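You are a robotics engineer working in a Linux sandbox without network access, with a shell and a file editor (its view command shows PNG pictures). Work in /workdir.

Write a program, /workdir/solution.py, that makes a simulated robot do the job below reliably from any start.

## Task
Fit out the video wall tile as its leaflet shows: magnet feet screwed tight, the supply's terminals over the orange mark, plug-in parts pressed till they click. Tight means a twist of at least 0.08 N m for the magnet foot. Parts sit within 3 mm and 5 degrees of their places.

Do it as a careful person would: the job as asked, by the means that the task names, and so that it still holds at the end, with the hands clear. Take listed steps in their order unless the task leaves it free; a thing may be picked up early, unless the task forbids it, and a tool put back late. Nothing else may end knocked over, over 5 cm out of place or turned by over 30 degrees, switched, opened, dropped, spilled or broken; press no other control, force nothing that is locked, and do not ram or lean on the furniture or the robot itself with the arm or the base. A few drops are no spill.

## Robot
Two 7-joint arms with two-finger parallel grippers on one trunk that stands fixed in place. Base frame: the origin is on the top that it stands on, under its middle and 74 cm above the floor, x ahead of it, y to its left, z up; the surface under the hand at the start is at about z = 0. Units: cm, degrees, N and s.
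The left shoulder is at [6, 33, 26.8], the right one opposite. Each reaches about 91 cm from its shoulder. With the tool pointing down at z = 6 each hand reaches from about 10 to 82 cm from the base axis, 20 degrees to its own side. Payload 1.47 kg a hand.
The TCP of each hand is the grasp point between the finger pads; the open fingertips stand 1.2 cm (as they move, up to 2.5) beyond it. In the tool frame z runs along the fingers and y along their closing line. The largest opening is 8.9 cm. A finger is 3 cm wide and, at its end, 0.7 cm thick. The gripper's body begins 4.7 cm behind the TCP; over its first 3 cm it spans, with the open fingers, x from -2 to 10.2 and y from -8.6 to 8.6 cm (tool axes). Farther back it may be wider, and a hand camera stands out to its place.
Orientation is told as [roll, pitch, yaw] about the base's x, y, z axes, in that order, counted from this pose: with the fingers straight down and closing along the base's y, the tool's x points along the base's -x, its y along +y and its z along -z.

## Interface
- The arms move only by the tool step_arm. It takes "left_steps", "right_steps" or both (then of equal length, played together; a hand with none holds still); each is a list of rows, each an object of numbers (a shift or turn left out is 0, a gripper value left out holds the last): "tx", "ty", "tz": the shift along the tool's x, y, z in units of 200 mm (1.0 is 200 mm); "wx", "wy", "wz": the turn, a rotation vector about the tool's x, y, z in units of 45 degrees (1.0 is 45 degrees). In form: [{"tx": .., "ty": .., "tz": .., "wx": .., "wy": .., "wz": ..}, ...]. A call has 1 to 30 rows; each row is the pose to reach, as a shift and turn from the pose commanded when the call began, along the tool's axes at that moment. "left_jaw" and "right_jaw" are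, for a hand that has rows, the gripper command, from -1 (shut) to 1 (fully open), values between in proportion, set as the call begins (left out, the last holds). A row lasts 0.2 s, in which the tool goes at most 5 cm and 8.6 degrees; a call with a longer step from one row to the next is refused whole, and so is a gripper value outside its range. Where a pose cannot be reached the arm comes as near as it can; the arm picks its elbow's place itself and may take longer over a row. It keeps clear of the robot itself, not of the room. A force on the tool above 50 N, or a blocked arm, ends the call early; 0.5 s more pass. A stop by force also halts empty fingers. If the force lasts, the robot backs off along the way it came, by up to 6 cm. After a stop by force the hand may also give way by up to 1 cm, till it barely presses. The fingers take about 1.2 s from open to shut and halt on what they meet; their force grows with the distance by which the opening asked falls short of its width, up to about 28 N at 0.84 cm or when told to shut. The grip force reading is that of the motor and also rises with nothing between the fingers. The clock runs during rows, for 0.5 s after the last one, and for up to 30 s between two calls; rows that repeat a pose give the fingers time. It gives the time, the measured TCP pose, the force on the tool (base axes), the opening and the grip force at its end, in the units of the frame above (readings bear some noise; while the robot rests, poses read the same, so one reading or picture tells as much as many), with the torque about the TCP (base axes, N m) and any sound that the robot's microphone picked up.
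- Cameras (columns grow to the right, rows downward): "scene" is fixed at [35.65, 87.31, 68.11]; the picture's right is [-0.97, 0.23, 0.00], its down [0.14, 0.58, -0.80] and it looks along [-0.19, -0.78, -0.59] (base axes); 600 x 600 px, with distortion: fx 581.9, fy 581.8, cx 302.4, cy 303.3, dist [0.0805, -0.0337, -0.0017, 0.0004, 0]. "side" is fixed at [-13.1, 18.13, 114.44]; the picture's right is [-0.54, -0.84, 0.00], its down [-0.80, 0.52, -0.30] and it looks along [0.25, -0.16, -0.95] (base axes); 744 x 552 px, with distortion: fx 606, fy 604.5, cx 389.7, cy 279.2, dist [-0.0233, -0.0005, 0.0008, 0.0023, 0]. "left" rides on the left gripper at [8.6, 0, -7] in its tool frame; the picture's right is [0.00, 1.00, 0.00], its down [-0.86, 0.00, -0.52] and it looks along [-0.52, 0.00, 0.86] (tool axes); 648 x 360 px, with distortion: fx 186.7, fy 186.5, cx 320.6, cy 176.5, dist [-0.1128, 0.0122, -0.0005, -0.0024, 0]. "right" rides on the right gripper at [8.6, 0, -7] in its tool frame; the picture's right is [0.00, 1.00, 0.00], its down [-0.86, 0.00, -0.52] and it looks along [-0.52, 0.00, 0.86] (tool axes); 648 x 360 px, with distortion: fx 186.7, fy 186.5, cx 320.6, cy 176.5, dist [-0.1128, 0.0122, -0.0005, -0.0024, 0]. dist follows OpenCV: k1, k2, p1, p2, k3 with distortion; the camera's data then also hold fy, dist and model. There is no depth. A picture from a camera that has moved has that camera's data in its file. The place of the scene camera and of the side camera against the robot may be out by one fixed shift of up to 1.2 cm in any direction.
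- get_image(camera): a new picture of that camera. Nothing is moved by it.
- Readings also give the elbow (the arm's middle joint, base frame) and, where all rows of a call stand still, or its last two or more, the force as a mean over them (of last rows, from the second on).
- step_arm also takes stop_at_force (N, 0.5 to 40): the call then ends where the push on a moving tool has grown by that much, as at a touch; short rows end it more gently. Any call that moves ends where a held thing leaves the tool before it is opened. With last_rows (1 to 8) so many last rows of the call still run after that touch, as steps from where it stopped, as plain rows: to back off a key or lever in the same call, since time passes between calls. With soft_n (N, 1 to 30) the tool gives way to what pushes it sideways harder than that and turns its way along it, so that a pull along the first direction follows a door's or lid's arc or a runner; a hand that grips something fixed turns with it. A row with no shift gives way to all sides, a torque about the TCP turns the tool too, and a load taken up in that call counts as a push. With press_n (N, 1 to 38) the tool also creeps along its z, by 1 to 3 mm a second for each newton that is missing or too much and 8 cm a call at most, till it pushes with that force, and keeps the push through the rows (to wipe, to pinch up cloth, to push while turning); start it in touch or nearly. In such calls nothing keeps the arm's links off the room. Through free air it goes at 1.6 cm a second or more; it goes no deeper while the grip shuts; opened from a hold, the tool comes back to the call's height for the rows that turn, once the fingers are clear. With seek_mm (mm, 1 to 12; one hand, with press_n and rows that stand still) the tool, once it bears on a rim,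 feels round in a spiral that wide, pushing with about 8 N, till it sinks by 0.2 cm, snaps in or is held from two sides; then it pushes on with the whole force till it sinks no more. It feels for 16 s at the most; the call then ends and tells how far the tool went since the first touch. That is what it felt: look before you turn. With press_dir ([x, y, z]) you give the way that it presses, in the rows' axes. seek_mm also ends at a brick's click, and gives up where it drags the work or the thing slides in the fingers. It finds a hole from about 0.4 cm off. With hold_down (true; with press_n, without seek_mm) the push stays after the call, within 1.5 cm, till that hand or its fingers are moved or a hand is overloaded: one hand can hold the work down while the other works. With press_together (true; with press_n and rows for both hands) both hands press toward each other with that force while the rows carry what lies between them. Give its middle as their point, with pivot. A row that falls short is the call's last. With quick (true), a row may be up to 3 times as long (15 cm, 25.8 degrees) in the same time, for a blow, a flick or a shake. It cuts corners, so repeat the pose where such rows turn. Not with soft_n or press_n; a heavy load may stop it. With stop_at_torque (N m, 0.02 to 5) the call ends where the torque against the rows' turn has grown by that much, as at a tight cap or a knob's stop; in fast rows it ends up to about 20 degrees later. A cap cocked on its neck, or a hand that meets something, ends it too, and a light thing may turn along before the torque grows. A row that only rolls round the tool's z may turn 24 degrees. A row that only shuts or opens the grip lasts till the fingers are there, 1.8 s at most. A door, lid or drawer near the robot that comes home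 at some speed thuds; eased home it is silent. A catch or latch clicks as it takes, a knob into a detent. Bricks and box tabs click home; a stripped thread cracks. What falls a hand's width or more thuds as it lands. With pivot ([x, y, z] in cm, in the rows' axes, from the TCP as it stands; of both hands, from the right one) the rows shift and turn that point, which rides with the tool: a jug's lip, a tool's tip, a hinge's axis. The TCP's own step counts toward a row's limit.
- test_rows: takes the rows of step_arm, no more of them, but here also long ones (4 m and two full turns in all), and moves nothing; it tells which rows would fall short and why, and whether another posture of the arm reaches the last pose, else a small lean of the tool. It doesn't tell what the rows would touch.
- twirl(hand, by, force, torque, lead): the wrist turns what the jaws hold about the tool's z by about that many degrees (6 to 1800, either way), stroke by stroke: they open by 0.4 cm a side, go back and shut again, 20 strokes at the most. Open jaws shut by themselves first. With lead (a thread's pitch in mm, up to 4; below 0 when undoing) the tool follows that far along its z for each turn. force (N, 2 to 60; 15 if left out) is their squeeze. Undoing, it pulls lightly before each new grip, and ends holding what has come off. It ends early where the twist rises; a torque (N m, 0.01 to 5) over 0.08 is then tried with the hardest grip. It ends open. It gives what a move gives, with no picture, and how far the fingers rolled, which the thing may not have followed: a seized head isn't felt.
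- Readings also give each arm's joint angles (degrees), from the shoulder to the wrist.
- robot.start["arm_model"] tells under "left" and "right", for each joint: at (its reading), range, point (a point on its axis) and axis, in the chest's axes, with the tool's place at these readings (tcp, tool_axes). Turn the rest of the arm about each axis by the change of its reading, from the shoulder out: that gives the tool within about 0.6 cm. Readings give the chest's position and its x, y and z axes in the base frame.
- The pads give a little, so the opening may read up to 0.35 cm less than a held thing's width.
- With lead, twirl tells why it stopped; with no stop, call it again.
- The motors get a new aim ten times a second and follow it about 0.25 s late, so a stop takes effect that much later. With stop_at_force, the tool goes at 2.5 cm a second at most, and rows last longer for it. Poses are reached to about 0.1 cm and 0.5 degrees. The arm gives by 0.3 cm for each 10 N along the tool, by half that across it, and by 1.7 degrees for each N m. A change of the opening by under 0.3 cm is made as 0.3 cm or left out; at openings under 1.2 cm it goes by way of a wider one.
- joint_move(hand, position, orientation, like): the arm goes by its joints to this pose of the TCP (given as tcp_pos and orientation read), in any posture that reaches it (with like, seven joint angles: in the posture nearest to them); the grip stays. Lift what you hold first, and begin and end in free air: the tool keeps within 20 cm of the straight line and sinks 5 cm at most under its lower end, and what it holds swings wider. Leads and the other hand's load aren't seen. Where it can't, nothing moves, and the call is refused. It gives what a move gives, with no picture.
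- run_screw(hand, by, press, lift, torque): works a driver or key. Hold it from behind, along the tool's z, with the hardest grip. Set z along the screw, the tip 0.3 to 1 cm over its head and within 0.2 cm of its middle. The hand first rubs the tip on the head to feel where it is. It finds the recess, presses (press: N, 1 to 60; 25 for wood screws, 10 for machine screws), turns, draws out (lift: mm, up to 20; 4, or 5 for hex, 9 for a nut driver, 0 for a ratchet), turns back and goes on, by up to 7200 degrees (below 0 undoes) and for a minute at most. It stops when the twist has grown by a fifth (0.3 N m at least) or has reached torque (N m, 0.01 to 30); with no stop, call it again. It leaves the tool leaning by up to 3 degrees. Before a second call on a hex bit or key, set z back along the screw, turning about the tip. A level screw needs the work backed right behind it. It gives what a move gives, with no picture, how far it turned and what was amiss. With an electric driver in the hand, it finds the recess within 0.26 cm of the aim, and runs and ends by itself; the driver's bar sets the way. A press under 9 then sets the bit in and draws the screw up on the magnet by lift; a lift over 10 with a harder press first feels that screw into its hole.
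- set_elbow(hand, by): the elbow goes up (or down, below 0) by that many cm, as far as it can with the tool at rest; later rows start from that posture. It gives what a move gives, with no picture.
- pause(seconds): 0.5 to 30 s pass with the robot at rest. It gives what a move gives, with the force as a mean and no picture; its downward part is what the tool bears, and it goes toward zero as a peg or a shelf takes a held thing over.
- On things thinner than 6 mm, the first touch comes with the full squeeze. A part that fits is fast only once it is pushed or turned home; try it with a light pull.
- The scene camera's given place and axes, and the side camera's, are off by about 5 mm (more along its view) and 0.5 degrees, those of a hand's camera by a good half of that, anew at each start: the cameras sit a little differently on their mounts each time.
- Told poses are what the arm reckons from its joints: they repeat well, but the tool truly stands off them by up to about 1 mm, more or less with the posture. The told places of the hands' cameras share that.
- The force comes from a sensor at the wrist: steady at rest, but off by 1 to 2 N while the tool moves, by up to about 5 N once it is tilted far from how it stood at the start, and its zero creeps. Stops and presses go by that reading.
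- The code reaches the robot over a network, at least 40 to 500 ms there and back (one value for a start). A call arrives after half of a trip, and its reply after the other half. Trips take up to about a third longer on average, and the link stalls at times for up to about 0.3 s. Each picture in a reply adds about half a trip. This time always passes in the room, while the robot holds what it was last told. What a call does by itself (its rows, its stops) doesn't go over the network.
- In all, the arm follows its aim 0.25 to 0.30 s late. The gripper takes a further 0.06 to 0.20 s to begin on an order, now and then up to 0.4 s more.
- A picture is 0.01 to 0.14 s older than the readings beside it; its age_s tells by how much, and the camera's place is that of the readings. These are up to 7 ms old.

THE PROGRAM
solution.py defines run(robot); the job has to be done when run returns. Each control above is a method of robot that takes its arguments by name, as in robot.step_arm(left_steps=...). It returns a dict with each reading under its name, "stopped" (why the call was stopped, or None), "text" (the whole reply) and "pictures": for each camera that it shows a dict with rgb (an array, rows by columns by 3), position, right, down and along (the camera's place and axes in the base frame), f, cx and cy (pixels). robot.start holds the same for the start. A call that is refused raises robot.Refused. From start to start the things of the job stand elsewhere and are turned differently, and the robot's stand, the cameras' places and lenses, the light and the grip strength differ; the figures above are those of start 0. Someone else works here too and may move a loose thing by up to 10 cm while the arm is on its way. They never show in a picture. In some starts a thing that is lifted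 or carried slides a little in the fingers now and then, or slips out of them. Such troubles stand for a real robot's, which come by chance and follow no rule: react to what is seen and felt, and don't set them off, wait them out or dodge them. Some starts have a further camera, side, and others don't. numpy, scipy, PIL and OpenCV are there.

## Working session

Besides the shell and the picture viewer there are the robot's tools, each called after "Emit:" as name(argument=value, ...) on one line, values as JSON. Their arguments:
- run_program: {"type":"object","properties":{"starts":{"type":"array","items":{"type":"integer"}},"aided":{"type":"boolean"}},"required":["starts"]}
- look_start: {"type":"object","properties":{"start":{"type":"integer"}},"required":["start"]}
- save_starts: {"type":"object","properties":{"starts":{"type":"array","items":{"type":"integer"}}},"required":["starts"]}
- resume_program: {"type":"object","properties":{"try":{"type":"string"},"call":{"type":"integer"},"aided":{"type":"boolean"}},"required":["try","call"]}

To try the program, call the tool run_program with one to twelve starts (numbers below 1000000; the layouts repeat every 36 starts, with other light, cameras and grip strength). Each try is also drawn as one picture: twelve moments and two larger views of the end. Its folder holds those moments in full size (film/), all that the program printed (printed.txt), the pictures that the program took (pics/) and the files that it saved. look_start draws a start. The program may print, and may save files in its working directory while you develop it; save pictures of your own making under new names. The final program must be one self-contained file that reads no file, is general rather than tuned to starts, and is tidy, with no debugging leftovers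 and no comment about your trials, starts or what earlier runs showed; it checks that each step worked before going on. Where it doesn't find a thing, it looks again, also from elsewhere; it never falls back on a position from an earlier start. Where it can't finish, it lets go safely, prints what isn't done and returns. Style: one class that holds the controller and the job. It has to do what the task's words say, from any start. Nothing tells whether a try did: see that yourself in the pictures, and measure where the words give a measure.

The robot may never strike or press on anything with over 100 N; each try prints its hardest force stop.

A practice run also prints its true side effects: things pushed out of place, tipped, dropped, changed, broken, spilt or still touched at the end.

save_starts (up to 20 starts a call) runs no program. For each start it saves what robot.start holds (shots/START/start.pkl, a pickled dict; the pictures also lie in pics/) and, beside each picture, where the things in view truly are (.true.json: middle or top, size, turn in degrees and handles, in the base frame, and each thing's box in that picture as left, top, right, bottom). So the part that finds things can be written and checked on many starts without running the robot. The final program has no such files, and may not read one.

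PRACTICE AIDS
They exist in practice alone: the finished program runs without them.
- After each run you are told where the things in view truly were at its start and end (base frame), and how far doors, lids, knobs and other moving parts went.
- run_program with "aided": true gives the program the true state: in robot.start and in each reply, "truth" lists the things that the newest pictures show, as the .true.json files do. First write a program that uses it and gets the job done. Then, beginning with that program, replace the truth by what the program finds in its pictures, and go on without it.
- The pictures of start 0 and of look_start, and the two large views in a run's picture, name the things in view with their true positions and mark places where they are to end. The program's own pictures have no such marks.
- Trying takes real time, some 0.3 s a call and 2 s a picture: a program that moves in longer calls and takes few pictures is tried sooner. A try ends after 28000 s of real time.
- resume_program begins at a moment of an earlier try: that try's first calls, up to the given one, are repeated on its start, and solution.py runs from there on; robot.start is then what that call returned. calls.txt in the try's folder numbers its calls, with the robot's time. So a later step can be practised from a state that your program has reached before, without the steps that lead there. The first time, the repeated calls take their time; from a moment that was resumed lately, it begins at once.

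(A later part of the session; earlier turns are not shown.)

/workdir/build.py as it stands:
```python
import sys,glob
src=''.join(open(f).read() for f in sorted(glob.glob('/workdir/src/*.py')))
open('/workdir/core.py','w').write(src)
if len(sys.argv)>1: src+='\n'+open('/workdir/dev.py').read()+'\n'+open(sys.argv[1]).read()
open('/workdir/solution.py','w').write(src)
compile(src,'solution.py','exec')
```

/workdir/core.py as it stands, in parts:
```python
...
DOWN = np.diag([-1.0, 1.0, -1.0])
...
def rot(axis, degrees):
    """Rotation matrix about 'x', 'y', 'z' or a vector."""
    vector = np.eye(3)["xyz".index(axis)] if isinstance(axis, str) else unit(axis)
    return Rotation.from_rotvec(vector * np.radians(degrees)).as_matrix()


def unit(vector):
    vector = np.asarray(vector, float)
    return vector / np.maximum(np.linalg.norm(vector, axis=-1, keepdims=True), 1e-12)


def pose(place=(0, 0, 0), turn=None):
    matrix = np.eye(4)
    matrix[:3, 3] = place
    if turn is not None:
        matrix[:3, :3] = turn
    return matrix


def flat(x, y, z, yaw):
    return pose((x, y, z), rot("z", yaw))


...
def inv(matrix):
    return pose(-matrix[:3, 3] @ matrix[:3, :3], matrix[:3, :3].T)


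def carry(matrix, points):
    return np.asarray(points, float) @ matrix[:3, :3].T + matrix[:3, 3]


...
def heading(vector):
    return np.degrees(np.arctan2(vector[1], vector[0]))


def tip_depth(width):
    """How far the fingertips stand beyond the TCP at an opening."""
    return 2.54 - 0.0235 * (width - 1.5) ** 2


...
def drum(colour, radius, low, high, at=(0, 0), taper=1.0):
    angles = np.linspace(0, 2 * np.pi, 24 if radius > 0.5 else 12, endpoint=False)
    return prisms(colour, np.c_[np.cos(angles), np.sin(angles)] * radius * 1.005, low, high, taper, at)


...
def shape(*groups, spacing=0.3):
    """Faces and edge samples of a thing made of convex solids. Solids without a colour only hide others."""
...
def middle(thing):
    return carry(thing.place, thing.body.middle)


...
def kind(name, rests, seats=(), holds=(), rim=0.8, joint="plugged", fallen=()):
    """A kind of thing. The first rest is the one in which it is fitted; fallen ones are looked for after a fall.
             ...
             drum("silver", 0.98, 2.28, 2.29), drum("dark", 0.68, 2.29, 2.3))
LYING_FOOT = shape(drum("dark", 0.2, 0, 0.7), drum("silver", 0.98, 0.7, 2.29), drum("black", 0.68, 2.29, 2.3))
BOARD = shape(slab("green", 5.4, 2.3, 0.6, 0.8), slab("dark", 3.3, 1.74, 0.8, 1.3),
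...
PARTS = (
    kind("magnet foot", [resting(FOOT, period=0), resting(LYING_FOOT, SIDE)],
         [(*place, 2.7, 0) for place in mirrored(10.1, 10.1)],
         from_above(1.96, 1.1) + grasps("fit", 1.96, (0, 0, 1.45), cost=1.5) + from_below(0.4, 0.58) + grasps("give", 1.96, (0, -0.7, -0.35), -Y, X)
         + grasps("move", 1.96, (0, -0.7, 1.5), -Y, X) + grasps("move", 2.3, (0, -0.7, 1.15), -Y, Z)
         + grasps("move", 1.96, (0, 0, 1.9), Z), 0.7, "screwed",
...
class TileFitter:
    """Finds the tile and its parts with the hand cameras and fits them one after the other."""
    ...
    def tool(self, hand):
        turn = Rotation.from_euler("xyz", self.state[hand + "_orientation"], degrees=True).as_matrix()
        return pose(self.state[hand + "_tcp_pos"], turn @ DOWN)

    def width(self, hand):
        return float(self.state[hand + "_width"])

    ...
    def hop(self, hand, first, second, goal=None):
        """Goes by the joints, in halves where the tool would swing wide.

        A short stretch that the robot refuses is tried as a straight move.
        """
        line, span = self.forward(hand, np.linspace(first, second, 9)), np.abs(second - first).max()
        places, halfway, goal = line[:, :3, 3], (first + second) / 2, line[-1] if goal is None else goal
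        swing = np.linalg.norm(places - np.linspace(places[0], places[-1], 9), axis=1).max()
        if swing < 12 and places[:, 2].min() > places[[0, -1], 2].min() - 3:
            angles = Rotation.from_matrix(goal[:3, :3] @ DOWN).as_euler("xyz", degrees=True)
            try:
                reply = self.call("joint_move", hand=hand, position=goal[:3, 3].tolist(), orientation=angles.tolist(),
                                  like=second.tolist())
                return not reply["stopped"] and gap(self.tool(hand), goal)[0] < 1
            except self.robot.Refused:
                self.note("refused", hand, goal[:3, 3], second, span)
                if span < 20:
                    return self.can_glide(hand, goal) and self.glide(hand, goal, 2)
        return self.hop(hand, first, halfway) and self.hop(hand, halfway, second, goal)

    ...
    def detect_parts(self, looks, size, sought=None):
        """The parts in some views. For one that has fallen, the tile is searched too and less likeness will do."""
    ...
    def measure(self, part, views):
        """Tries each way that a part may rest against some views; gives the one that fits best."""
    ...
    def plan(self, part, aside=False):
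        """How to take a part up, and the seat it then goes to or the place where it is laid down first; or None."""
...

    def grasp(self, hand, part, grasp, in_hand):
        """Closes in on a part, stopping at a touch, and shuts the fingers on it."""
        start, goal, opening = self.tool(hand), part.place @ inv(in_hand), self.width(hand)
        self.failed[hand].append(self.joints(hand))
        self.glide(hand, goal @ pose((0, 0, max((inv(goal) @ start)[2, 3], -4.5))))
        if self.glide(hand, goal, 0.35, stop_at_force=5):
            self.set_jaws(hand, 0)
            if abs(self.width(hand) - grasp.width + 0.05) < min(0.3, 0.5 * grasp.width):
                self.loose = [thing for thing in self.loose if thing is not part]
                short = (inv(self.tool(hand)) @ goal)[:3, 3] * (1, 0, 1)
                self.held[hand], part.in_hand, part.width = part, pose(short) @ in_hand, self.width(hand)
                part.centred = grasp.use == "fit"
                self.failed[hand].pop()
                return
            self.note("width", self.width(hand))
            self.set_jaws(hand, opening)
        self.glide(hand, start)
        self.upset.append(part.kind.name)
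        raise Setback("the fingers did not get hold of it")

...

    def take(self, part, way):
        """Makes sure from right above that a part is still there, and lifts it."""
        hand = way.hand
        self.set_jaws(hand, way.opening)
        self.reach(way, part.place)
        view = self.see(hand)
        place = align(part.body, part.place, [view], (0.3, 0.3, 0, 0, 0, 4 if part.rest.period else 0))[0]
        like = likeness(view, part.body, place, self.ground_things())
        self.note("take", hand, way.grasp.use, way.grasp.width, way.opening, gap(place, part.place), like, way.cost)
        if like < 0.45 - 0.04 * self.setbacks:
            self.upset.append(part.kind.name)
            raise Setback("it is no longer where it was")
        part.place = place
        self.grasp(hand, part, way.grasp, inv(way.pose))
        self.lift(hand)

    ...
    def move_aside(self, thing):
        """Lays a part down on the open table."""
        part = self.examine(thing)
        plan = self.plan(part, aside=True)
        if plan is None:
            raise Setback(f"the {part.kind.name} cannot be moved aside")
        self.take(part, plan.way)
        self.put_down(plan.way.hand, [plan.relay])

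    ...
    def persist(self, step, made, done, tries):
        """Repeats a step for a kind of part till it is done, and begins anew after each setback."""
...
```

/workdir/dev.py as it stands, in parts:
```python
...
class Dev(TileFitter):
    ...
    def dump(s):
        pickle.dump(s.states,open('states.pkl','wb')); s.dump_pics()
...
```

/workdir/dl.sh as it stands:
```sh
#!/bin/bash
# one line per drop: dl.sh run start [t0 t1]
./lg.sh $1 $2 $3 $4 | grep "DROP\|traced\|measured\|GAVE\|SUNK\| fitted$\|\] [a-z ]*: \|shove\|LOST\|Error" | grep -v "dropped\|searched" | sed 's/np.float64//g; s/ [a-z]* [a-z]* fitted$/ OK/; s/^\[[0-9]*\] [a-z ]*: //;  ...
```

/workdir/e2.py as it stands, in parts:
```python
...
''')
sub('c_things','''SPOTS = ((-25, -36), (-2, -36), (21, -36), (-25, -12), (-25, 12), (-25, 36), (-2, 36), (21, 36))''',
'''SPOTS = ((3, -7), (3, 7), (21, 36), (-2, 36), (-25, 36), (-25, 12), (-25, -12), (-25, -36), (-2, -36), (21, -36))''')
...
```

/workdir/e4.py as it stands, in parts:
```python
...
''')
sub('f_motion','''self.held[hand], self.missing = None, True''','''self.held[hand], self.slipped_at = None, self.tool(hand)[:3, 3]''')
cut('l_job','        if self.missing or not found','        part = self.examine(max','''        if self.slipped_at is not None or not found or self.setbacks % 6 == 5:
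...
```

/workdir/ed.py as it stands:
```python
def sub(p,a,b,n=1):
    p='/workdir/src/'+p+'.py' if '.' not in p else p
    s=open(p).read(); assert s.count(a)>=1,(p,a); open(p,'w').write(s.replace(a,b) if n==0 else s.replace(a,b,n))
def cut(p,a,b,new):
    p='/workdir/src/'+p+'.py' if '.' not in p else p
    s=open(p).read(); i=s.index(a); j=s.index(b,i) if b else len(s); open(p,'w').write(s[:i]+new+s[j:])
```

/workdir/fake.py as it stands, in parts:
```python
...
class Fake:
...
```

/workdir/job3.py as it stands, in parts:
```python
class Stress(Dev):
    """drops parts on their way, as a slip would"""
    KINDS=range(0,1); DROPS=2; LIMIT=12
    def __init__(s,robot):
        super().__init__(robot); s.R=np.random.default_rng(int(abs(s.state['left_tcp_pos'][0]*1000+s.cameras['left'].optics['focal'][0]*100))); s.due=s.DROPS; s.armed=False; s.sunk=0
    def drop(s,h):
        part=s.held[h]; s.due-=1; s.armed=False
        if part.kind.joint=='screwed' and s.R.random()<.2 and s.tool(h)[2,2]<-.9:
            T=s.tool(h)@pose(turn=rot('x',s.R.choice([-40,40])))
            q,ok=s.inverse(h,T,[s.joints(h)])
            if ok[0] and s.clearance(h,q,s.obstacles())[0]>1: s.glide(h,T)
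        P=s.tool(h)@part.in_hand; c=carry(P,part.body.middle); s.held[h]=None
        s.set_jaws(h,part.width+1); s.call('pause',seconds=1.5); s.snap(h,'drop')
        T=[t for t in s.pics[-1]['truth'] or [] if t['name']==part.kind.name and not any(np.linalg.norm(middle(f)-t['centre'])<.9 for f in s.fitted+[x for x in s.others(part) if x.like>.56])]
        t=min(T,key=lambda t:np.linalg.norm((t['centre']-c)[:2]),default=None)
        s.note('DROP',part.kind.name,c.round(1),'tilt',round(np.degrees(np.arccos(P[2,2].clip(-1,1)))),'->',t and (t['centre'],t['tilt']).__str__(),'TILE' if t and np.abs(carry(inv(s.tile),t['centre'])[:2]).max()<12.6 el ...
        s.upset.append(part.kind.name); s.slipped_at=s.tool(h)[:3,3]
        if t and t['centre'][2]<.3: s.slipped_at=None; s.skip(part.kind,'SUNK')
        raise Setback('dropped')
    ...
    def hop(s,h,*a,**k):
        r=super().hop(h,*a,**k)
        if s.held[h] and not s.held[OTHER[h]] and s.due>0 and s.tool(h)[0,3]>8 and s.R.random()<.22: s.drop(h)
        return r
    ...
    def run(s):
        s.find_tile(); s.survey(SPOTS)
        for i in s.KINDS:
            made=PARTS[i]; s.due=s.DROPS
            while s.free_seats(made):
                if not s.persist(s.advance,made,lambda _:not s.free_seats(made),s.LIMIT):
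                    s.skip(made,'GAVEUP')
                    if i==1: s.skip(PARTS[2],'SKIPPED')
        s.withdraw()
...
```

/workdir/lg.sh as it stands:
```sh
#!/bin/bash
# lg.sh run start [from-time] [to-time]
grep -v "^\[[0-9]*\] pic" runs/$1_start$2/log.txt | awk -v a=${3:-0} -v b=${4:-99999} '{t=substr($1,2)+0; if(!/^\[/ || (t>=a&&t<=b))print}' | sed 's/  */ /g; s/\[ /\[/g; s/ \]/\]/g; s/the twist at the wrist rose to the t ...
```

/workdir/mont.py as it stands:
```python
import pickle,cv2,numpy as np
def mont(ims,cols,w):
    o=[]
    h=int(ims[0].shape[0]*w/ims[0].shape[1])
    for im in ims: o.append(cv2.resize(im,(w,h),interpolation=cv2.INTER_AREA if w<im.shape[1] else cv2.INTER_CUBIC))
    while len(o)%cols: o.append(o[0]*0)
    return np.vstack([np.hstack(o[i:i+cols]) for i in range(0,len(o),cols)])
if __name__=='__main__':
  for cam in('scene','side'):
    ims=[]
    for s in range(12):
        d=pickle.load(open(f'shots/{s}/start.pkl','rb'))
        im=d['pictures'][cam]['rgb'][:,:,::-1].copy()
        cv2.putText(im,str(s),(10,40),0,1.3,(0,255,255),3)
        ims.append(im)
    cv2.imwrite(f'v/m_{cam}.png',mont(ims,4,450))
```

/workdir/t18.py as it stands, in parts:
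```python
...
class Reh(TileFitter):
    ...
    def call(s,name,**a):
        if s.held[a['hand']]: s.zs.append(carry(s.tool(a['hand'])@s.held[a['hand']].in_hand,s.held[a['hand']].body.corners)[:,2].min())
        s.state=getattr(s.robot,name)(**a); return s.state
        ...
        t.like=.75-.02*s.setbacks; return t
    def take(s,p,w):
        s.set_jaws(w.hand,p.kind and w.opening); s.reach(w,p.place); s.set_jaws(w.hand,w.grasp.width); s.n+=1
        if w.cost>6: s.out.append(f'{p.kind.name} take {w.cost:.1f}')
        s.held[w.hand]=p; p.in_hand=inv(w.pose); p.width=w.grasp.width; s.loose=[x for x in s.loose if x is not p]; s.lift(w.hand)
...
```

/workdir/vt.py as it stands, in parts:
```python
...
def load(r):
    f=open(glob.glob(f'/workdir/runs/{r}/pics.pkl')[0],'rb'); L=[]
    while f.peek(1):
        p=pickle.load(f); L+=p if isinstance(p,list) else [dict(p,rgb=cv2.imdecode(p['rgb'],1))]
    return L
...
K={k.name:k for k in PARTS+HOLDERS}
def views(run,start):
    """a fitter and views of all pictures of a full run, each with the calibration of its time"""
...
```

View /workdir/v/a.png

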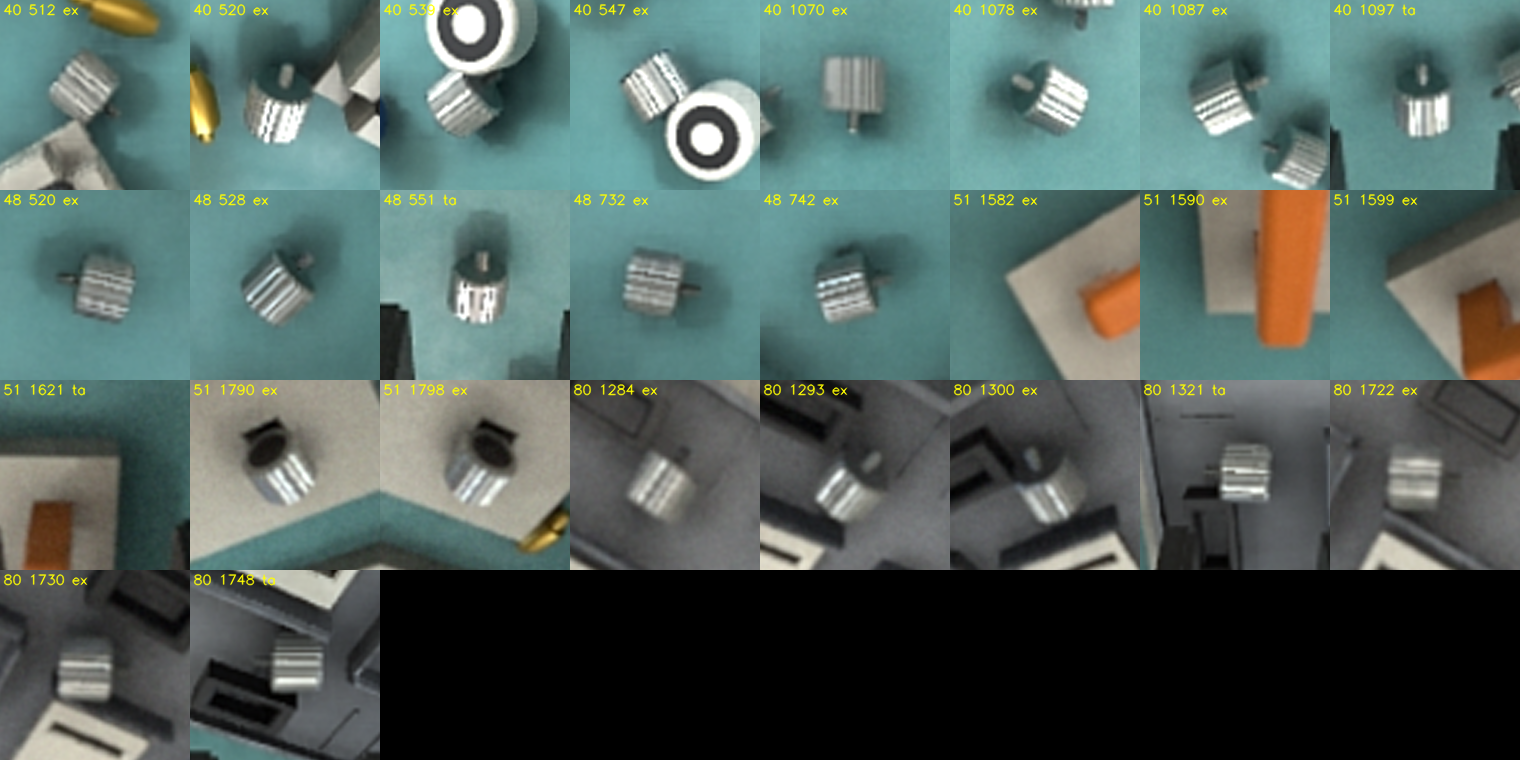

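```bash
cd /workdir; export OMP_NUM_THREADS=1 OPENBLAS_NUM_THREADS=1; cat > t46.py <<'EOF'
"""collects examine views of feet with truth, and scores measure"""
from vt import *
from multiprocessing import Pool
def collect(run,s):
    k,V=views(run,s); out=[]; i=0
    while i<len(V)-1:
        if V[i].tag=='examine' and V[i+1].tag=='examine' and V[i+1].rd['time']-V[i].rd['time']<13:
            a,b=V[i],V[i+1]; pt=b.camera[:3,3]+17*b.camera[:3,:3]@unit((0,-.36,1))
            T=[t for t in a.truth+b.truth if t['name']=='magnet foot' and np.linalg.norm(t['centre']-pt)<2.5 and t['centre'][2]>.5 and not any(np.linalg.norm(middle(f)-t['centre'])<.9 for f in a.fitted)]
            if T:
                t=T[0]; c=np.array(t['centre']); O=[x for x in a.truth if x['name']!='magnet foot' and np.linalg.norm(x['centre']-c)<4]
                if t['tilt']>30 or c[2]>1.3:
                    for v in(a,b): v.rgb=v.p=v.rd=v.truth=None; v.tones=v.tones.astype(np.float16)
                    out.append((s,t,[a,b],k.tile,k.leaflet,[(f.kind.name,f.place) for f in a.fitted],[(f.kind.name,f.place) for f in a.holders],len(O)))
                    for v in(a,b): v.fitted=v.holders=None
                i+=1
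        i+=1
    return out
def test(e):
    s,t,vs,tile,leaf,F,H,n=e
    from fake import Fake
    global k
    if 'k' not in globals(): k=TileFitter(Fake(0))
    th=lambda L:[Record(kind=K[n],body=K[n].body,place=T,seat=None) for n,T in L]
    k.tile,k.leaflet,k.fitted,k.holders,k.upset,k.loose=tile,leaf,th(F),th(H),['magnet foot'],[]; k.note=lambda *a:None
    vs=[Record(**{**vars(v),'tones':v.tones.astype(np.float32)}) for v in vs]; c=np.array(t['centre']); made=PARTS[0]
    fs=[f for f in k.detect_parts([(vs[0],c)],14,made) if f.kind is made and np.linalg.norm((middle(f)-c)[:2])<1.8]
    r=made.rests[1]; thing=Record(kind=made,rest=r,body=r.body,place=flat(c[0]+.4,c[1]+.4,round(c[2]-1.05,1),0)@r.pose,like=0)
    p=max(fs+[thing],key=lambda f:f.like); f=k.measure(p,vs); tilt=np.degrees(np.arccos(f.place[2,2].clip(-1,1)))
    return s,c,t['tilt'],p.like,f.score,np.linalg.norm(carry(f.place,f.rest.body.middle)-c),abs(tilt-t['tilt'])
if __name__=='__main__':
    if not os.path.exists('v/feet2.pkl'):
        D=[]
        for d in sorted(glob.glob('runs/04[12]_start*')): D+=collect(d[5:8],int(d[14:]))
        seen=set(); E=[]
        for e in D:
            key=(e[0],tuple(e[1]['centre']))
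            if key not in seen: seen.add(key); E.append(e)
        pickle.dump(E,open('v/feet2.pkl','wb'))
    D=pickle.load(open('v/feet2.pkl','rb')); D=[e for e in D if eval(sys.argv[1],{'t':e[1]['tilt'],'z':e[1]['centre'][2]})]
    with Pool(2) as Q: R=Q.map(test,D,1)
    A=np.array([r[3:] for r in R]); print(len(R),'like',np.percentile(A[:,0],[10,50]),'score',np.percentile(A[:,1],[10,50]),'err',np.percentile(A[:,2],[50,75,90]))
    print(' | '.join(f"{r[0]} {r[1]} t{r[2]} l{r[3]:.2f} s{r[4]:.2f} e{r[5]:.1f} a{r[6]:.0f}" for r in R if r[5]>.35 or r[6]>20 or r[4]<1.0))
EOF
grep -n "^K=" vt.py; time timeout 570 python3 t46.py "60<t<120"
```

```text
80:K={k.name:k for k in PARTS+HOLDERS}
45 like [0.59 0.82] score [1.02 1.4 ] err [0.12 0.23 0.9 ]
45 [25.9  2.1  1. ] t90 l0.59 s1.13 e0.2 a90 | 46 [43.3 58.   1. ] t90 l0.78 s1.12 e0.7 a0 | 51 [21.  -6.7  3.4] t90 l0.59 s1.13 e0.7 a7 | 63 [ 23.4 -26.1   1. ] t90 l0.73 s1.15 e0.3 a90 | 63 [51.3  0.5  1. ] t90 l0.42 s0.58 e1.4 a25 | 80 [20.6  2.5  1. ] t90 l0.00 s0.96 e1.0 a2 | 51 [35.6  9.8  2. ] t90 l0.35 s0.71 e1.2 a0 | 80 [39.2 -4.9  3.4] t90 l0.73 s0.99 e0.8 a0 | 80 [39.3 -5.2  3.4] t90 l0.72 s1.07 e0.8 a0 | 80 [39.3 -5.4  3.4] t90 l0.00 s0.70 e0.7 a3 | 80 [36.1 -6.5  3.4] t90 l0.64 s1.31 e1.0 a0 | 80 [35.9 -6.5  3.4] t90 l0.77 s1.14 e1.0 a0
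real	1m58.065s
user	3m4.966s
sys	0m4.213s
```

```bash
cd /workdir; export OMP_NUM_THREADS=1 OPENBLAS_NUM_THREADS=1; try(){ python3 - "$1" <<'EOF'
import sys
from ed import *
cut('c_things','LYING_FOOT = ','BOARD = ','LYING_FOOT = '+sys.argv[1]+'\n')
EOF
echo "$1"; python3 t46.py "60<t<120"; }
try 'shape(drum("dark", 0.2, 0, 0.7), drum("dark", 0.98, 0.7, 0.71), drum("silver", 0.98, 0.71, 2.29), drum("black", 0.68, 2.29, 2.3))'
try 'shape(drum("grey", 0.2, 0, 0.7), drum("dark", 0.98, 0.7, 0.71), drum("silver", 0.98, 0.71, 2.28), drum("dark", 0.98, 2.28, 2.29), drum("black", 0.68, 2.29, 2.3))'
try 'shape(drum("dark", 0.2, 0, 0.7), drum("steel", 0.98, 0.7, 0.71), drum("silver", 0.98, 0.71, 2.28), drum("steel", 0.98, 2.28, 2.29), drum("black", 0.68, 2.29, 2.3))'
```

```text
shape(drum("dark", 0.2, 0, 0.7), drum("dark", 0.98, 0.7, 0.71), drum("silver", 0.98, 0.71, 2.29), drum("black", 0.68, 2.29, 2.3))
45 like [0.59 0.82] score [1.11 1.47] err [0.11 0.2  0.71]
45 [25.9  2.1  1. ] t90 l0.59 s1.13 e0.2 a90 | 46 [43.3 58.   1. ] t90 l0.77 s1.10 e0.7 a0 | 51 [21.  -6.7  3.4] t90 l0.59 s1.14 e0.7 a7 | 63 [51.3  0.5  1. ] t90 l0.42 s0.58 e1.4 a25 | 80 [20.6  2.5  1. ] t90 l0.00 s0.94 e0.5 a0 | 51 [35.6  9.8  2. ] t90 l0.35 s0.73 e1.2 a0 | 80 [39.3 -5.4  3.4] t90 l0.00 s0.70 e0.7 a2 | 80 [36.1 -6.5  3.4] t90 l0.64 s1.31 e1.0 a0 | 80 [35.9 -6.5  3.4] t90 l0.76 s1.16 e1.0 a0
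shape(drum("grey", 0.2, 0, 0.7), drum("dark", 0.98, 0.7, 0.71), drum("silver", 0.98, 0.71, 2.28), drum("dark", 0.98, 2.28, 2.29), drum("black", 0.68, 2.29, 2.3))
45 like [0.6 0.8] score [1.13 1.39] err [0.13 0.23 0.73]
45 [25.9  2.1  1. ] t90 l0.59 s1.13 e0.2 a90 | 46 [16.2  5.8  1. ] t90 l0.77 s1.14 e0.3 a90 | 63 [17.6 -6.1  1. ] t90 l0.89 s1.21 e0.8 a0 | 63 [51.3  0.5  1. ] t90 l0.49 s0.90 e0.2 a0 | 80 [20.6  2.5  1. ] t90 l0.00 s0.95 e0.9 a2 | 80 [16.2 -6.4  1. ] t90 l0.83 s1.25 e0.3 a90 | 40 [17.2  5.6  1. ] t90 l0.75 s1.21 e0.6 a90 | 48 [20.2 -9.1  1. ] t90 l0.68 s1.15 e0.3 a90 | 51 [35.6  9.8  2. ] t90 l0.35 s0.82 e1.3 a0 | 80 [39.3 -5.4  3.4] t90 l0.00 s0.81 e0.7 a0 | 80 [36.1 -6.5  3.4] t90 l0.65 s1.29 e1.0 a0 | 80 [35.9 -6.5  3.4] t90 l0.71 s1.15 e1.0 a0
shape(drum("dark", 0.2, 0, 0.7), drum("steel", 0.98, 0.7, 0.71), drum("silver", 0.98, 0.71, 2.28), drum("steel", 0.98, 2.28, 2.29), drum("black", 0.68, 2.29, 2.3))
45 like [0.59 0.81] score [0.97 1.44] err [0.13 0.23 0.7 ]
45 [25.9  2.1  1. ] t90 l0.59 s1.13 e0.2 a90 | 46 [43.3 58.   1. ] t90 l0.77 s1.10 e0.7 a0 | 51 [21.  -6.7  3.4] t90 l0.59 s0.95 e0.8 a0 | 63 [51.3  0.5  1. ] t90 l0.42 s0.58 e1.4 a25 | 80 [20.6  2.5  1. ] t90 l0.00 s0.88 e0.4 a90 | 51 [45.5  2.8  1. ] t90 l0.70 s1.24 e0.3 a90 | 51 [35.6  9.8  2. ] t90 l0.35 s0.71 e1.2 a0 | 80 [39.2 -4.9  3.4] t90 l0.73 s0.99 e0.3 a0 | 80 [39.3 -5.4  3.4] t90 l0.00 s0.74 e0.7 a0 | 80 [36.1 -6.5  3.4] t90 l0.65 s1.02 e0.6 a14 | 80 [35.9 -6.5  3.4] t90 l0.76 s1.16 e1.0 a0
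```

```bash
cd /workdir; export OMP_NUM_THREADS=1 OPENBLAS_NUM_THREADS=1; python3 - <<'EOF'
from ed import *
cut('c_things','LYING_FOOT = ','BOARD = ','''LYING_FOOT = shape(drum("dark", 0.2, 0, 0.7), drum("dark", 0.98, 0.7, 0.71), drum("silver", 0.98, 0.71, 2.29),
                   drum("black", 0.68, 2.29, 2.3))
''')
sub('j_hand','''    def grasp(self, hand, part, grasp, in_hand):
        """Closes in on a part, stopping at a touch, and shuts the fingers on it."""
''','''    def grasp(self, hand, part, grasp, in_hand, anyhow=False):
        """Closes in on a part, stopping at a touch, and shuts the fingers on it. anyhow: another hold will do too."""
''')
sub('j_hand','''            if abs(self.width(hand) - grasp.width + 0.05) < min(0.3, 0.5 * grasp.width):
''','''            as_meant = abs(self.width(hand) - grasp.width + 0.05) < min(0.3, 0.5 * grasp.width)
            if as_meant or anyhow and 0.7 < self.width(hand) < opening - 0.3:
                self.upset += [] if as_meant else [part.kind.name]
''')
sub('j_hand','def take(self, part, way):','def take(self, part, way, anyhow):')
sub('j_hand','self.grasp(hand, part, way.grasp, inv(way.pose))\n        self.lift','self.grasp(hand, part, way.grasp, inv(way.pose), anyhow)\n        self.lift')
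sub('l_job','''        self.take(part, plan.way)
        self.put_down''','''        self.take(part, plan.way, True)
        self.put_down''')
sub('l_job','''        self.take(part, plan.way)
''','''        self.take(part, plan.way, plan.relay is not None)
''')
sub('t18.py','def take(s,p,w):','def take(s,p,w,a):')
sub('job3.py','KINDS=range(0,1); DROPS=2; LIMIT=12','KINDS=range(0,10); DROPS=1; LIMIT=15')
sub('job3.py','s.R.random()<.22','s.R.random()<.17')
sub('job3.py','s.R.random()<.2 and','s.R.random()<0 and')
sub('job3.py',"        for i in s.KINDS:\n","        for made in PARTS: s.due=0; s.persist(s.free_tight_spot,made,lambda moved:not moved,4)\n        for i in s.KINDS:\n")
sub('f_motion','''            angles = Rotation.from_matrix(goal[:3, :3] @ DOWN).as_euler("xyz", degrees=True)
            try:
                reply = self.call("joint_move", hand=hand, position=goal[:3, 3].tolist(), orientation=angles.tolist(),
''','''            try:
                reply = self.call("joint_move", hand=hand, position=goal[:3, 3].tolist(), orientation=orientation(goal),
''')
sub('a_head','''def tip_depth''','''def orientation(tool):
    """Roll, pitch and yaw of a tool pose as the robot counts them."""
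    turn = tool[:3, :3] @ DOWN
    yaw = heading(turn[:, 0])
    rest = rot("z", -yaw) @ turn
    return [float(angle) for angle in (heading(rest[1, 1:] * (1, -1)), heading(rest[::2, 0] * (1, -1)), yaw)]


def tip_depth''')
EOF
python3 - <<'EOF'
from vt import *
R=Rotation.random(200).as_matrix().tolist()+[rot('z',30)@rot('y',90)@rot('x',20)@DOWN,rot('z',30)@rot('y',-90)@DOWN]
print(max(np.abs(Rotation.from_euler('xyz',orientation(pose(turn=np.array(r))),degrees=True).as_matrix()@DOWN-r).max() for r in R))
EOF
python3 build.py job3.py
```

```text
6.661338147750939e-16
```

Emit:
run_program(starts=[38,45,51,63,81,99], aided=true)

```text
start 38: the program ran to its end; ended at 4420 s after 2768 calls; force stops 0; side effects: none; picture: runs/043_start38/film.png
truly, at the start (base frame, cm): power supply middle [41.0, -56.2, 1.5], turned -45.0 degrees; hub cover middle [27.4, -33.9, 1.5], turned -57.0 degrees; magnet foot middle [7.9, 21.7, 1.2], turned -114.0 degrees; magnet foot middle [57.7, 17.6, 1.2], turned -58.0 degrees; magnet foot middle [11.8, -1.0, 1.2], turned -176.0 degrees; magnet foot middle [16.5, 1.6, 1.2], turned 114.0 degrees; locating pin middle [20.0, 5.4, 0.7], turned -170.0 degrees; locating pin middle [33.0, 8.3, 0.7], turned -64.0 degrees; side lock middle [39.5, 31.7, 0.8], turned -99.0 degrees; side lock middle [18.9, 21.6, 0.8], turned -42.0 degrees; power inlet middle [59.9, -37.5, 1.4], turned -8.0 degrees; power outlet middle [51.9, -46.1, 1.4], turned -175.0 degrees; carrying handle middle [43.7, 23.3, 0.7], turned -2.0 degrees; hub board middle [13.7, -48.3, 0.9], turned 176.0 degrees; receiving card middle [44.2, -35.3, 0.8], turned 108.0 degrees; video wall tile middle [36.5, -9.0, 2.2], turned -90.0 degrees
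truly, at the end (base frame, cm): power supply middle [31.2, -9.0, 3.9], turned -90.0 degrees; hub cover middle [37.9, -8.9, 3.9], turned -90.0 degrees; magnet foot middle [26.4, -19.1, 4.2], turned -99.0 degrees; magnet foot middle [26.4, 1.1, 4.2], turned -165.0 degrees; magnet foot middle [46.6, -19.1, 4.2], turned 107.0 degrees; magnet foot middle [46.6, 1.1, 4.2], turned 172.0 degrees; locating pin middle [32.5, 0.8, 3.1], turned -8.0 degrees; locating pin middle [47.1, -14.1, 4.1], turned -161.0 degrees; side lock middle [71.1, 12.6, 1.3], turned -174.0 degrees; side lock middle [36.5, 1.2, 3.7], turned -90.0 degrees; power inlet middle [26.3, -4.4, 4.0], turned 80.0 degrees; power outlet middle [26.3, -13.6, 4.0], turned -79.0 degrees; carrying handle middle [43.5, -9.0, 4.7], turned 90.0 degrees; hub board middle [37.9, -9.0, 3.4], turned 90.0 degrees; receiving card middle [37.9, -8.9, 4.1], turned 90.0 degrees; narrow led module middle [28.9, 55.0, 6.4], turned -90.0 degrees

start 45: the program ran to its end; ended at 3815 s after 2351 calls; force stops 0; side effects: none; picture: runs/043_start45/film.png
truly, at the start (base frame, cm): power supply middle [6.1, -55.9, 1.5], turned 115.0 degrees; hub cover middle [39.7, -56.1, 1.5], turned -2.0 degrees; magnet foot middle [15.2, -40.3, 1.2], turned -130.0 degrees; magnet foot middle [12.0, -23.6, 1.2], turned 96.0 degrees; magnet foot middle [25.9, 2.1, 1.0], turned 3.0 degrees; magnet foot middle [32.3, 7.2, 1.2], turned 151.0 degrees; locating pin middle [27.4, -19.2, 0.7], turned 9.0 degrees; locating pin middle [11.5, -5.2, 0.7], turned 29.0 degrees; side lock middle [5.6, -16.3, 0.8], turned -141.0 degrees; side lock middle [22.3, 6.3, 0.8], turned -89.0 degrees; power inlet middle [39.7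, -71.4, 1.4], turned 90.0 degrees; power outlet middle [57.1, -64.4, 1.4], turned -12.0 degrees; carrying handle middle [49.5, -9.4, 0.9], turned -63.0 degrees; hub board middle [18.0, -56.9, 0.9], turned -69.0 degrees; receiving card middle [23.1, -83.9, 0.8], turned 69.0 degrees; lock holder middle [38.5, -7.0, 0.7], turned -90.0 degrees
truly, at the end (base frame, cm): power supply middle [26.2, -33.9, 3.9], turned -90.0 degrees; hub cover middle [32.9, -33.9, 3.9], turned 90.0 degrees; magnet foot middle [41.5, -23.9, 4.2], turned -28.0 degrees; magnet foot middle [41.5, -44.1, 4.2], turned -94.0 degrees; magnet foot middle [30.6, -5.4, 1.0], turned 8.0 degrees; magnet foot middle [17.9, -47.7, -0.8], turned -44.0 degrees; locating pin middle [42.0, -28.8, 4.1], turned 77.0 degrees; locating pin middle [42.0, -39.2, 4.1], turned -168.0 degrees; side lock middle [31.4, -44.2, 3.7], turned -90.0 degrees; side lock middle [31.4, -23.8, 3.7], turned -90.0 degrees; power inlet middle [21.2, -29.4, 4.0], turned -69.0 degrees; power outlet middle [21.2, -38.6, 4.0], turned 136.0 degrees; carrying handle middle [38.4, -34.0, 4.7], turned 90.0 degrees; hub board middle [32.8, -34.0, 3.4], turned 90.0 degrees; receiving card middle [32.8, -33.9, 4.0], turned 90.0 degrees; corner post middle [32.3, 67.0, 7.5], turned -90.0 degrees

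start 51: the program ran to its end; ended at 6039 s after 2756 calls; force stops 1, the hardest at 50 N; side effects: none; picture: runs/043_start51/film.png
truly, at the start (base frame, cm): power supply middle [57.3, -42.5, 1.5], turned -10.0 degrees; hub cover middle [11.0, -49.2, 1.5], turned -33.0 degrees; magnet foot middle [10.7, 2.7, 1.2], turned -38.0 degrees; magnet foot middle [32.5, 26.7, 1.2], turned -129.0 degrees; magnet foot middle [8.9, 10.7, 1.2], turned -163.0 degrees; magnet foot middle [22.0, 28.7, 1.2], turned 176.0 degrees; locating pin middle [33.4, 2.9, 0.7], turned -180.0 degrees; locating pin middle [44.3, 3.6, 0.7], turned 95.0 degrees; side lock middle [12.2, 19.8, 0.8], turned 71.0 degrees; side lock middle [38.7, 27.6, 0.8], turned -9.0 degrees; power inlet middle [13.5, -22.7, 1.4], turned -80.0 degrees; power outlet middle [33.5, -47.2, 1.4], turned 137.0 degrees; carrying handle middle [42.1, 13.0, 2.6], turned -90.0 degrees; hub board middle [32.4, -33.6, 0.9], turned -39.0 degrees; receiving card middle [45.3, -57.8, 0.8], turned 29.0 degrees; tile leaflet middle [57.4, -14.0, 13.3], turned -90.0 degrees
truly, at the end (base frame, cm): power supply middle [26.3, -14.1, 3.9], turned -90.0 degrees; hub cover middle [32.9, -14.0, 3.9], turned -90.0 degrees; magnet foot middle [41.6, -3.9, 4.2], turned -33.0 degrees; magnet foot middle [41.6, -24.1, 4.2], turned 153.0 degrees; magnet foot middle [21.4, -4.0, 4.2], turned 143.0 degrees; magnet foot middle [42.4, 8.6, 2.1], turned 79.0 degrees; locating pin middle [42.1, -19.2, 4.1], turned -169.0 degrees; side lock middle [31.5, -24.2, 3.7], turned 90.0 degrees; side lock middle [31.5, -3.8, 3.7], turned 90.0 degrees; power inlet middle [21.3, -9.5, 4.0], turned -167.0 degrees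; power outlet middle [21.3, -18.7, 4.0], turned 149.0 degrees; carrying handle middle [38.5, -14.0, 4.7], turned -90.0 degrees; hub board middle [32.9, -14.0, 3.4], turned -90.0 degrees; receiving card middle [32.8, -14.0, 4.0], turned -90.0 degrees; narrow led module middle [23.9, 50.0, 6.4], turned -90.0 degrees; narrow led module middle [29.3, 50.0, 6.4], turned -90.0 degrees

start 63: the program ran to its end; ended at 4560 s after 2643 calls; force stops 0; side effects: none; picture: runs/043_start63/film.png
truly, at the start (base frame, cm): power supply middle [11.2, -17.3, 1.5], turned -103.0 degrees; hub cover middle [38.4, -38.3, 1.5], turned 93.0 degrees; magnet foot middle [16.4, -5.5, 1.2], turned 20.0 degrees; magnet foot middle [23.1, 18.6, 1.2], turned 104.0 degrees; magnet foot middle [46.8, 17.4, 1.2], turned 169.0 degrees; magnet foot middle [6.7, 23.0, 1.2], turned 113.0 degrees; locating pin middle [25.6, 36.7, 0.6], turned 92.0 degrees; locating pin middle [16.4, 0.6, 0.7], turned 153.0 degrees; side lock middle [16.8, 13.9, 0.8], turned -79.0 degrees; side lock middle [16.9, 34.7, 0.8], turned -131.0 degrees; power inlet middle [46.5, -24.9, 1.4], turned 136.0 degrees; power outlet middle [21.4, -23.4, 1.4], turned -65.0 degrees; carrying handle middle [35.7, 23.9, 2.1], turned -89.0 degrees; hub board middle [34.9, -22.2, 0.9], turned -59.0 degrees; receiving card middle [54.8, -38.9, 0.8], turned 154.0 degrees; pillar cap middle [31.0, 52.0, 1.3], turned -86.0 degrees
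truly, at the end (base frame, cm): power supply middle [31.2, 1.0, 3.9], turned -90.0 degrees; hub cover middle [37.8, 1.0, 3.9], turned -90.0 degrees; magnet foot middle [26.4, 11.1, 4.2], turned 38.0 degrees; magnet foot middle [46.6, 11.1, 4.2], turned 91.0 degrees; magnet foot middle [26.4, -9.1, 4.2], turned 86.0 degrees; magnet foot middle [46.6, -9.1, 4.2], turned 120.0 degrees; locating pin middle [47.1, 6.2, 4.1], turned -7.0 degrees; locating pin middle [43.9, -19.9, 0.6], turned 45.0 degrees; side lock middle [36.5, 11.2, 3.7], turned -90.0 degrees; side lock middle [36.5, -9.2, 3.7], turned -90.0 degrees; power inlet middle [26.3, 5.6, 4.0], turned 64.0 degrees; power outlet middle [26.3, -3.6, 4.0], turned -170.0 degrees; carrying handle middle [43.5, 1.0, 4.7], turned -90.0 degrees; hub board middle [37.9, 1.0, 3.4], turned -90.0 degrees; narrow led module middle [28.9, 65.0, 6.4], turned -90.0 degrees; narrow led module middle [34.3, 65.0, 6.4], turned -90.0 degrees

start 81: the program ran to its end; ended at 4033 s after 2383 calls; force stops 0; side effects: lock holder tipped; lock holder was pushed out of place; picture: runs/043_start81/film.png
truly, at the start (base frame, cm): power supply middle [6.1, -55.9, 1.5], turned 115.0 degrees; hub cover middle [39.7, -56.1, 1.5], turned -2.0 degrees; magnet foot middle [15.2, -40.3, 1.2], turned -130.0 degrees; magnet foot middle [12.0, -23.6, 1.2], turned 96.0 degrees; magnet foot middle [25.9, 2.1, 1.0], turned 3.0 degrees; magnet foot middle [32.3, 7.3, 1.2], turned 151.0 degrees; locating pin middle [27.4, -19.2, 0.7], turned 9.0 degrees; locating pin middle [11.5, -5.2, 0.7], turned 29.0 degrees; side lock middle [5.6, -16.3, 0.8], turned -141.0 degrees; side lock middle [22.3, 6.3, 0.8], turned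 -89.0 degrees; power inlet middle [39.7, -71.4, 1.4], turned 90.0 degrees; power outlet middle [57.1, -64.4, 1.4], turned -12.0 degrees; carrying handle middle [49.5, -9.3, 0.9], turned -63.0 degrees; hub board middle [18.0, -56.8, 0.9], turned -69.0 degrees; receiving card middle [23.1, -83.9, 0.8], turned 69.0 degrees; lock holder middle [38.5, -7.0, 0.7], turned -90.0 degrees
truly, at the end (base frame, cm): power supply middle [26.2, -34.1, 3.9], turned -90.0 degrees; hub cover middle [44.4, -19.4, 3.8], turned 107.0 degrees; magnet foot middle [21.3, -23.9, 4.2], turned -69.0 degrees; magnet foot middle [41.5, -23.9, 4.2], turned -98.0 degrees; magnet foot middle [41.5, -44.1, 4.2], turned -143.0 degrees; magnet foot middle [33.8, -15.4, 1.2], turned -126.0 degrees; locating pin middle [42.0, -39.2, 4.1], turned -118.0 degrees; locating pin middle [42.0, -28.8, 4.1], turned 174.0 degrees; side lock middle [31.4, -44.2, 3.7], turned 90.0 degrees; side lock middle [31.4, -23.8, 3.7], turned 90.0 degrees; power inlet middle [21.2, -29.4, 4.0], turned 36.0 degrees; power outlet middle [21.2, -38.6, 4.0], turned -94.0 degrees; carrying handle middle [38.4, -34.0, 4.7], turned -90.0 degrees; hub board middle [32.8, -34.0, 3.4], turned 90.0 degrees; receiving card middle [32.8, -34.0, 4.1], turned -90.0 degrees; corner post middle [32.3, 67.0, 7.5], turned -90.0 degrees

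start 99: the program ran to its end; ended at 4712 s after 2908 calls; force stops 0; side effects: none; picture: runs/043_start99/film.png
truly, at the start (base frame, cm): power supply middle [11.2, -17.3, 1.5], turned -103.0 degrees; hub cover middle [38.4, -38.3, 1.5], turned 93.0 degrees; magnet foot middle [16.4, -5.5, 1.2], turned 20.0 degrees; magnet foot middle [23.1, 18.6, 1.2], turned 104.0 degrees; magnet foot middle [46.8, 17.4, 1.2], turned 169.0 degrees; magnet foot middle [6.7, 23.0, 1.2], turned 113.0 degrees; locating pin middle [25.6, 36.7, 0.6], turned 92.0 degrees; locating pin middle [16.4, 0.6, 0.7], turned 153.0 degrees; side lock middle [16.8, 13.9, 0.8], turned -79.0 degrees; side lock middle [16.9, 34.7, 0.8], turned -131.0 degrees; power inlet middle [46.5, -24.9, 1.4], turned 136.0 degrees; power outlet middle [21.4, -23.4, 1.4], turned -65.0 degrees; carrying handle middle [35.7, 23.9, 2.1], turned -89.0 degrees; hub board middle [34.9, -22.2, 0.9], turned -59.0 degrees; receiving card middle [54.8, -38.9, 0.8], turned 154.0 degrees; narrow led module middle [34.3, 65.0, 6.4], turned -90.0 degrees
truly, at the end (base frame, cm):
```

```bash
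cd /workdir; for s in 38 45 51 63 81 99; do echo "== $s: drops $(grep -c 'DROP\|LOST' runs/043_start$s/log.txt) $(grep 'GAVEUP\|SUNK\|Error' runs/043_start$s/log.txt | tr '\n' ' ')"; done; CAP=520 MIN=9 ./dl.sh 043 38; CAP=520 MIN=9 ./dl.sh 043 45
```

```text
== 38: drops 18 [3380] GAVEUP side lock [4020] GAVEUP locating pin 
== 45: drops 15 [318] SUNK magnet foot [1078] GAVEUP magnet foot 
== 51: drops 14 [1545] GAVEUP magnet foot [5753] GAVEUP locating pin 
== 63: drops 15 [4463] GAVEUP locating pin 
== 81: drops 17 [122] SUNK magnet foot [2086] GAVEUP hub cover 
== 99: drops 16 [126] SUNK magnet foot [1160] GAVEUP hub board [2601] GAVEUP hub cover [4692] GAVEUP carrying handle 
[1291] DROP cover [36.1 -20.8 7.8] tilt 0 -> ([36.6, -23.8, 3.7], 21) |traced [35.9 -23.7 1.5 1.8]|[1315]m0[36.5 -23.8 3.7]1.8 T20.51|[1324]m2[33.9 -23.5 4.0]0.57|NT|[1341]m1[32.8 40.1 1.5]0.67|NT|traced [34.9 -22.5 2.9 1.7] [39.2 -16.5 5.3 1.1]|[1432]m2[35.2 -24.3 5.0]1.0 T92.15|[1441]m2[35.2 -22.1 4.8]0.7 T87.37|NT|[1457]m2[38.5 -15.8 6.8]0.3 T89.71|NT|[1477]m0[29.8 39.6 1.5]0.64|NT|[1490]m0[36.6 -23.8 3.8]1.8 T21.82|[1498]m1[36.6 -23.8 3.8]1.7 T158.57|[1551]m1[14.0 -12. 1.5]1.82|[1689]m1[8.0 12.0 1.5]1.63
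[2247] DROP outlet [26.2 -13.5 7.5] tilt 0 -> ([26.1, -13.7, 4.5], 68) TILE|traced [31.5 -13.9 6.1 1.8] [26.1 -13.6 4.7 1.3]|[2260]m1[31.9 -12.8 6.2]0.81|[2266]m1[32.1 -13.2 1.3]0.23|NT|[2279]m1[26.1 -13.7 4.5]1.1 T150.76|[2285]m1[25.9 -13.9 4.6]1.1 T138.42|nohold|[2339]m1[26.0 -13.8 4.6]0.9 T135.17|[2346]m1[26.0 -13.7 4.3]1.0 T60.57|[2401]m1[8.1 -12.3 1.3]1.83|OK|[2531]m1[39.4 31.7 0.8]1.54
[2644] LOST in joint_move [array([50.5 , 10.29, 10.8]), array([22.97, 62.46, 38.8])] stopped (right hand): the|SLIP|traced [58.2 13.7 1. 1.7]|[2663]m2[58.2 13.4 1.2]1.5 T171.01|[2668]m2[58.3 13.5 1.0]1.6|[2668] shove left [-1.7 -1. 0.] 6.67|noroom|[2777]m2[58.0 13.0 1.0]1.41|[2777] shove left [-3. 0. 0.] 8.08|noroom|[2824]m1[18.7 21.6 0.8]1.68|OK|[3004]m0[55.4 10.7 0.2]0.4 T49.61|NT|traced [70.7 12.7 1. 1.5] [28.6 -13.9 4.8 0.7]|[3074]m2[71.2 12.4 1.0]1.77|NOPUSH|[3081]m2[71.4 12.5 0.8]1.67|NOPUSH|[3091]m0[27.8 -13
[3432] DROP pin [16. -6. 4.3] tilt 90 -> ([16.2, -5.8, 0.7], 90) |traced [15.9 -5.6 0.6 1.7] [27.6 -12.7 6.3 0.7]|[3454]m1[16.1 -5.8 0.6]1.87|OK|[3559]m1[19.9 5.4 0.6]1.76|nohold|[3580]m1[19.9 5.4 0.6]1.76|nohold|[3606]m1[19.9 5.3 0.6]1.81|nohold|[3636]m1[20.0 5.2 0.6]1.78
[3778] DROP pin [33. 0.3 9.2] tilt 52 -> ([33.1, 0.7, 3.1], 90) TILE|traced [32.9 0.6 3. 1.4] [31.9 -14.1 5.9 0.7]|[3800]m1[33.0 0.7 3.1]1.78|NOPUSH|[3810]m0[31.1 -14.8 7.1]0.77|[3816]m0[31.4 -14.8 6.1]0.7 T12.14|NT|[3827]m1[33.0 0.7 3.0]1.56|[3827] shove left [1. -1.7 0.] 9.43|noroom|[3930]m1[33.1 0.7 3.0]1.46|[3930] shove left [1. -1.7 0.] 9.92|noroom|[3965]m0[70.0 14.9 4.0]1.04|[3970]m0[70.0 14.9 3.9]1.08|NOPUSH|[3998]m1[33.1 0.6 3.0]1.5|[3998] shove right [1. -1.7 0.] 12.66|noroom|GAVEUP locating pin|[4028]m1[4

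[370] DROP [22.5 -27.1 8.4] tilt 0 -> ([21.4, -26.3, 3.6], 180) TILE|traced [21.2 -26.1 3.5 1.2] [17.5 -47.4 1. 1.1]|[471]m2[21.3 -26.2 3.5]1.46|[586] foot fitted|[599]m1[17.9 -48.3 1.0]0.88|[607]m1[18.6 -47.9 0.7]0.7 T81.08|NT|[628]m1[21.2 -24.2 3.9]0.97|[637]m1[21.6 -23.6 2.9]0.87|NT|[658]m1[21.8 -44.2 2.9]1.03|[667]m1[21.9 -44.1 3.0]0.74|NT|[688]m1[18.6 -48.0 0.9]0.79|[695]m2[18.1 -47.5 1.1]0.59|NT|[713]m1[26. 2.0 0.9]1.64|[761]m1[49.7 4.2 0.9]1.6
[823] DROP [29.8 -11.4 4.2] tilt 28 -> ([31.6, -11.7, 0.9], 42) |traced [31.2 -10.9 1. 1.4]|[842]m3[31.6 -11.5 0.9]1.51|NOPUSH|[856]m3[31.6 -11.5 0.8]1.67|NOPUSH|[869]m3[31.6 -11.5 0.9]1.69|NOPUSH|[881]m3[31.5 -11.5 0.8]1.67|NOPUSH|[895]m3[31.6 -11.6 0.9]1.68|NOPUSH|[983]m1[31.6 -11.6 1.]1.6 T42.22|[989]m1[31.6 -11.6 0.9]1.6 T42.04|[989] shove left [0. 8. 0.] 5.48|noroom|[1038]m1[21.6 -23.6 2.9]1.04|[1048]m1[21.1 -23.8 2.8]1.04|NOPUSH|[1078]m3[44.2 -47.8 0.9]0.67|NT|GAVEUP foot|[1092]m0[18.0 -56.8 0.8]1.4
[1313] DROP card [38.8 -54.1 7.1] tilt 0 -> None |traced [41.7 -49.6 0.8 0.7] [44.7 -62.6 0.8 0.4]|[1415]m1[42.5 -51.2 2.1]0.4 T153.35|NT|[1426]m0[44.0 -61.2 0.7]0.1|NT|[1437]m1[41.8 -54.6 2.6]0.8 T147.91|[1443]m1[41.8 -54.2 1.6]0.6 T175.54|NT|[1522]m1[42.3 -55.2 3.4]1.2 T171.71|[1529]m1[42.5 -53.9 3.8]1.09|[1583]m1[50.8 5.1 0.7]1.63|gone|[1607]m0[52.1 4.1 0.7]0.03|NT|[1625]m0[41.2 -60.9 0.7]0.17|NT|traced [60.2 8.4 0.8 1.3] [63.7 4.4 0.8 0.6]|[1734]m1[60.2 8.3 0.7]1.59|[1817]m0[52.0 0.2 0.7]1.69|OK|[1901]m0[39.6 -
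[1929] DROP cover [32.8 -33.9 7.5] tilt 0 -> None |traced [34.2 -34. 7.7 1.9]|[1950]m0[32.8 -33.8 4.2]1.7 T10.05|[1963]m1[32.8 -33.8 4.0]0.79|NT|[2046]m2[32.9 -33.5 5.7]1.1 T47.97|[2056]m0[32.9 -34.0 4.3]1.3 T37.68|NOPUSH|traced [34.2 -34. 7.7 1.9]|[2087]m1[32.8 -33.8 4.3]1.5 T138.81|[2099]m2[34.0 -34.4 5.2]0.8 T90.01|nohold|[2131]m2[34.2 -34.3 6.2]1.1 T85.92|[2142]m2[34.2 -34.1 5.9]0.9 T87.41|nohold|[2183]m2[34.1 -34.2 7.7]1.1 T85.75|[2192]m1[32.8 -33.6 5.5]0.5 T139.91|NT|[2210]m0[32.8 -34.0 4.0]1.83|OK|[2238]m0[6
```

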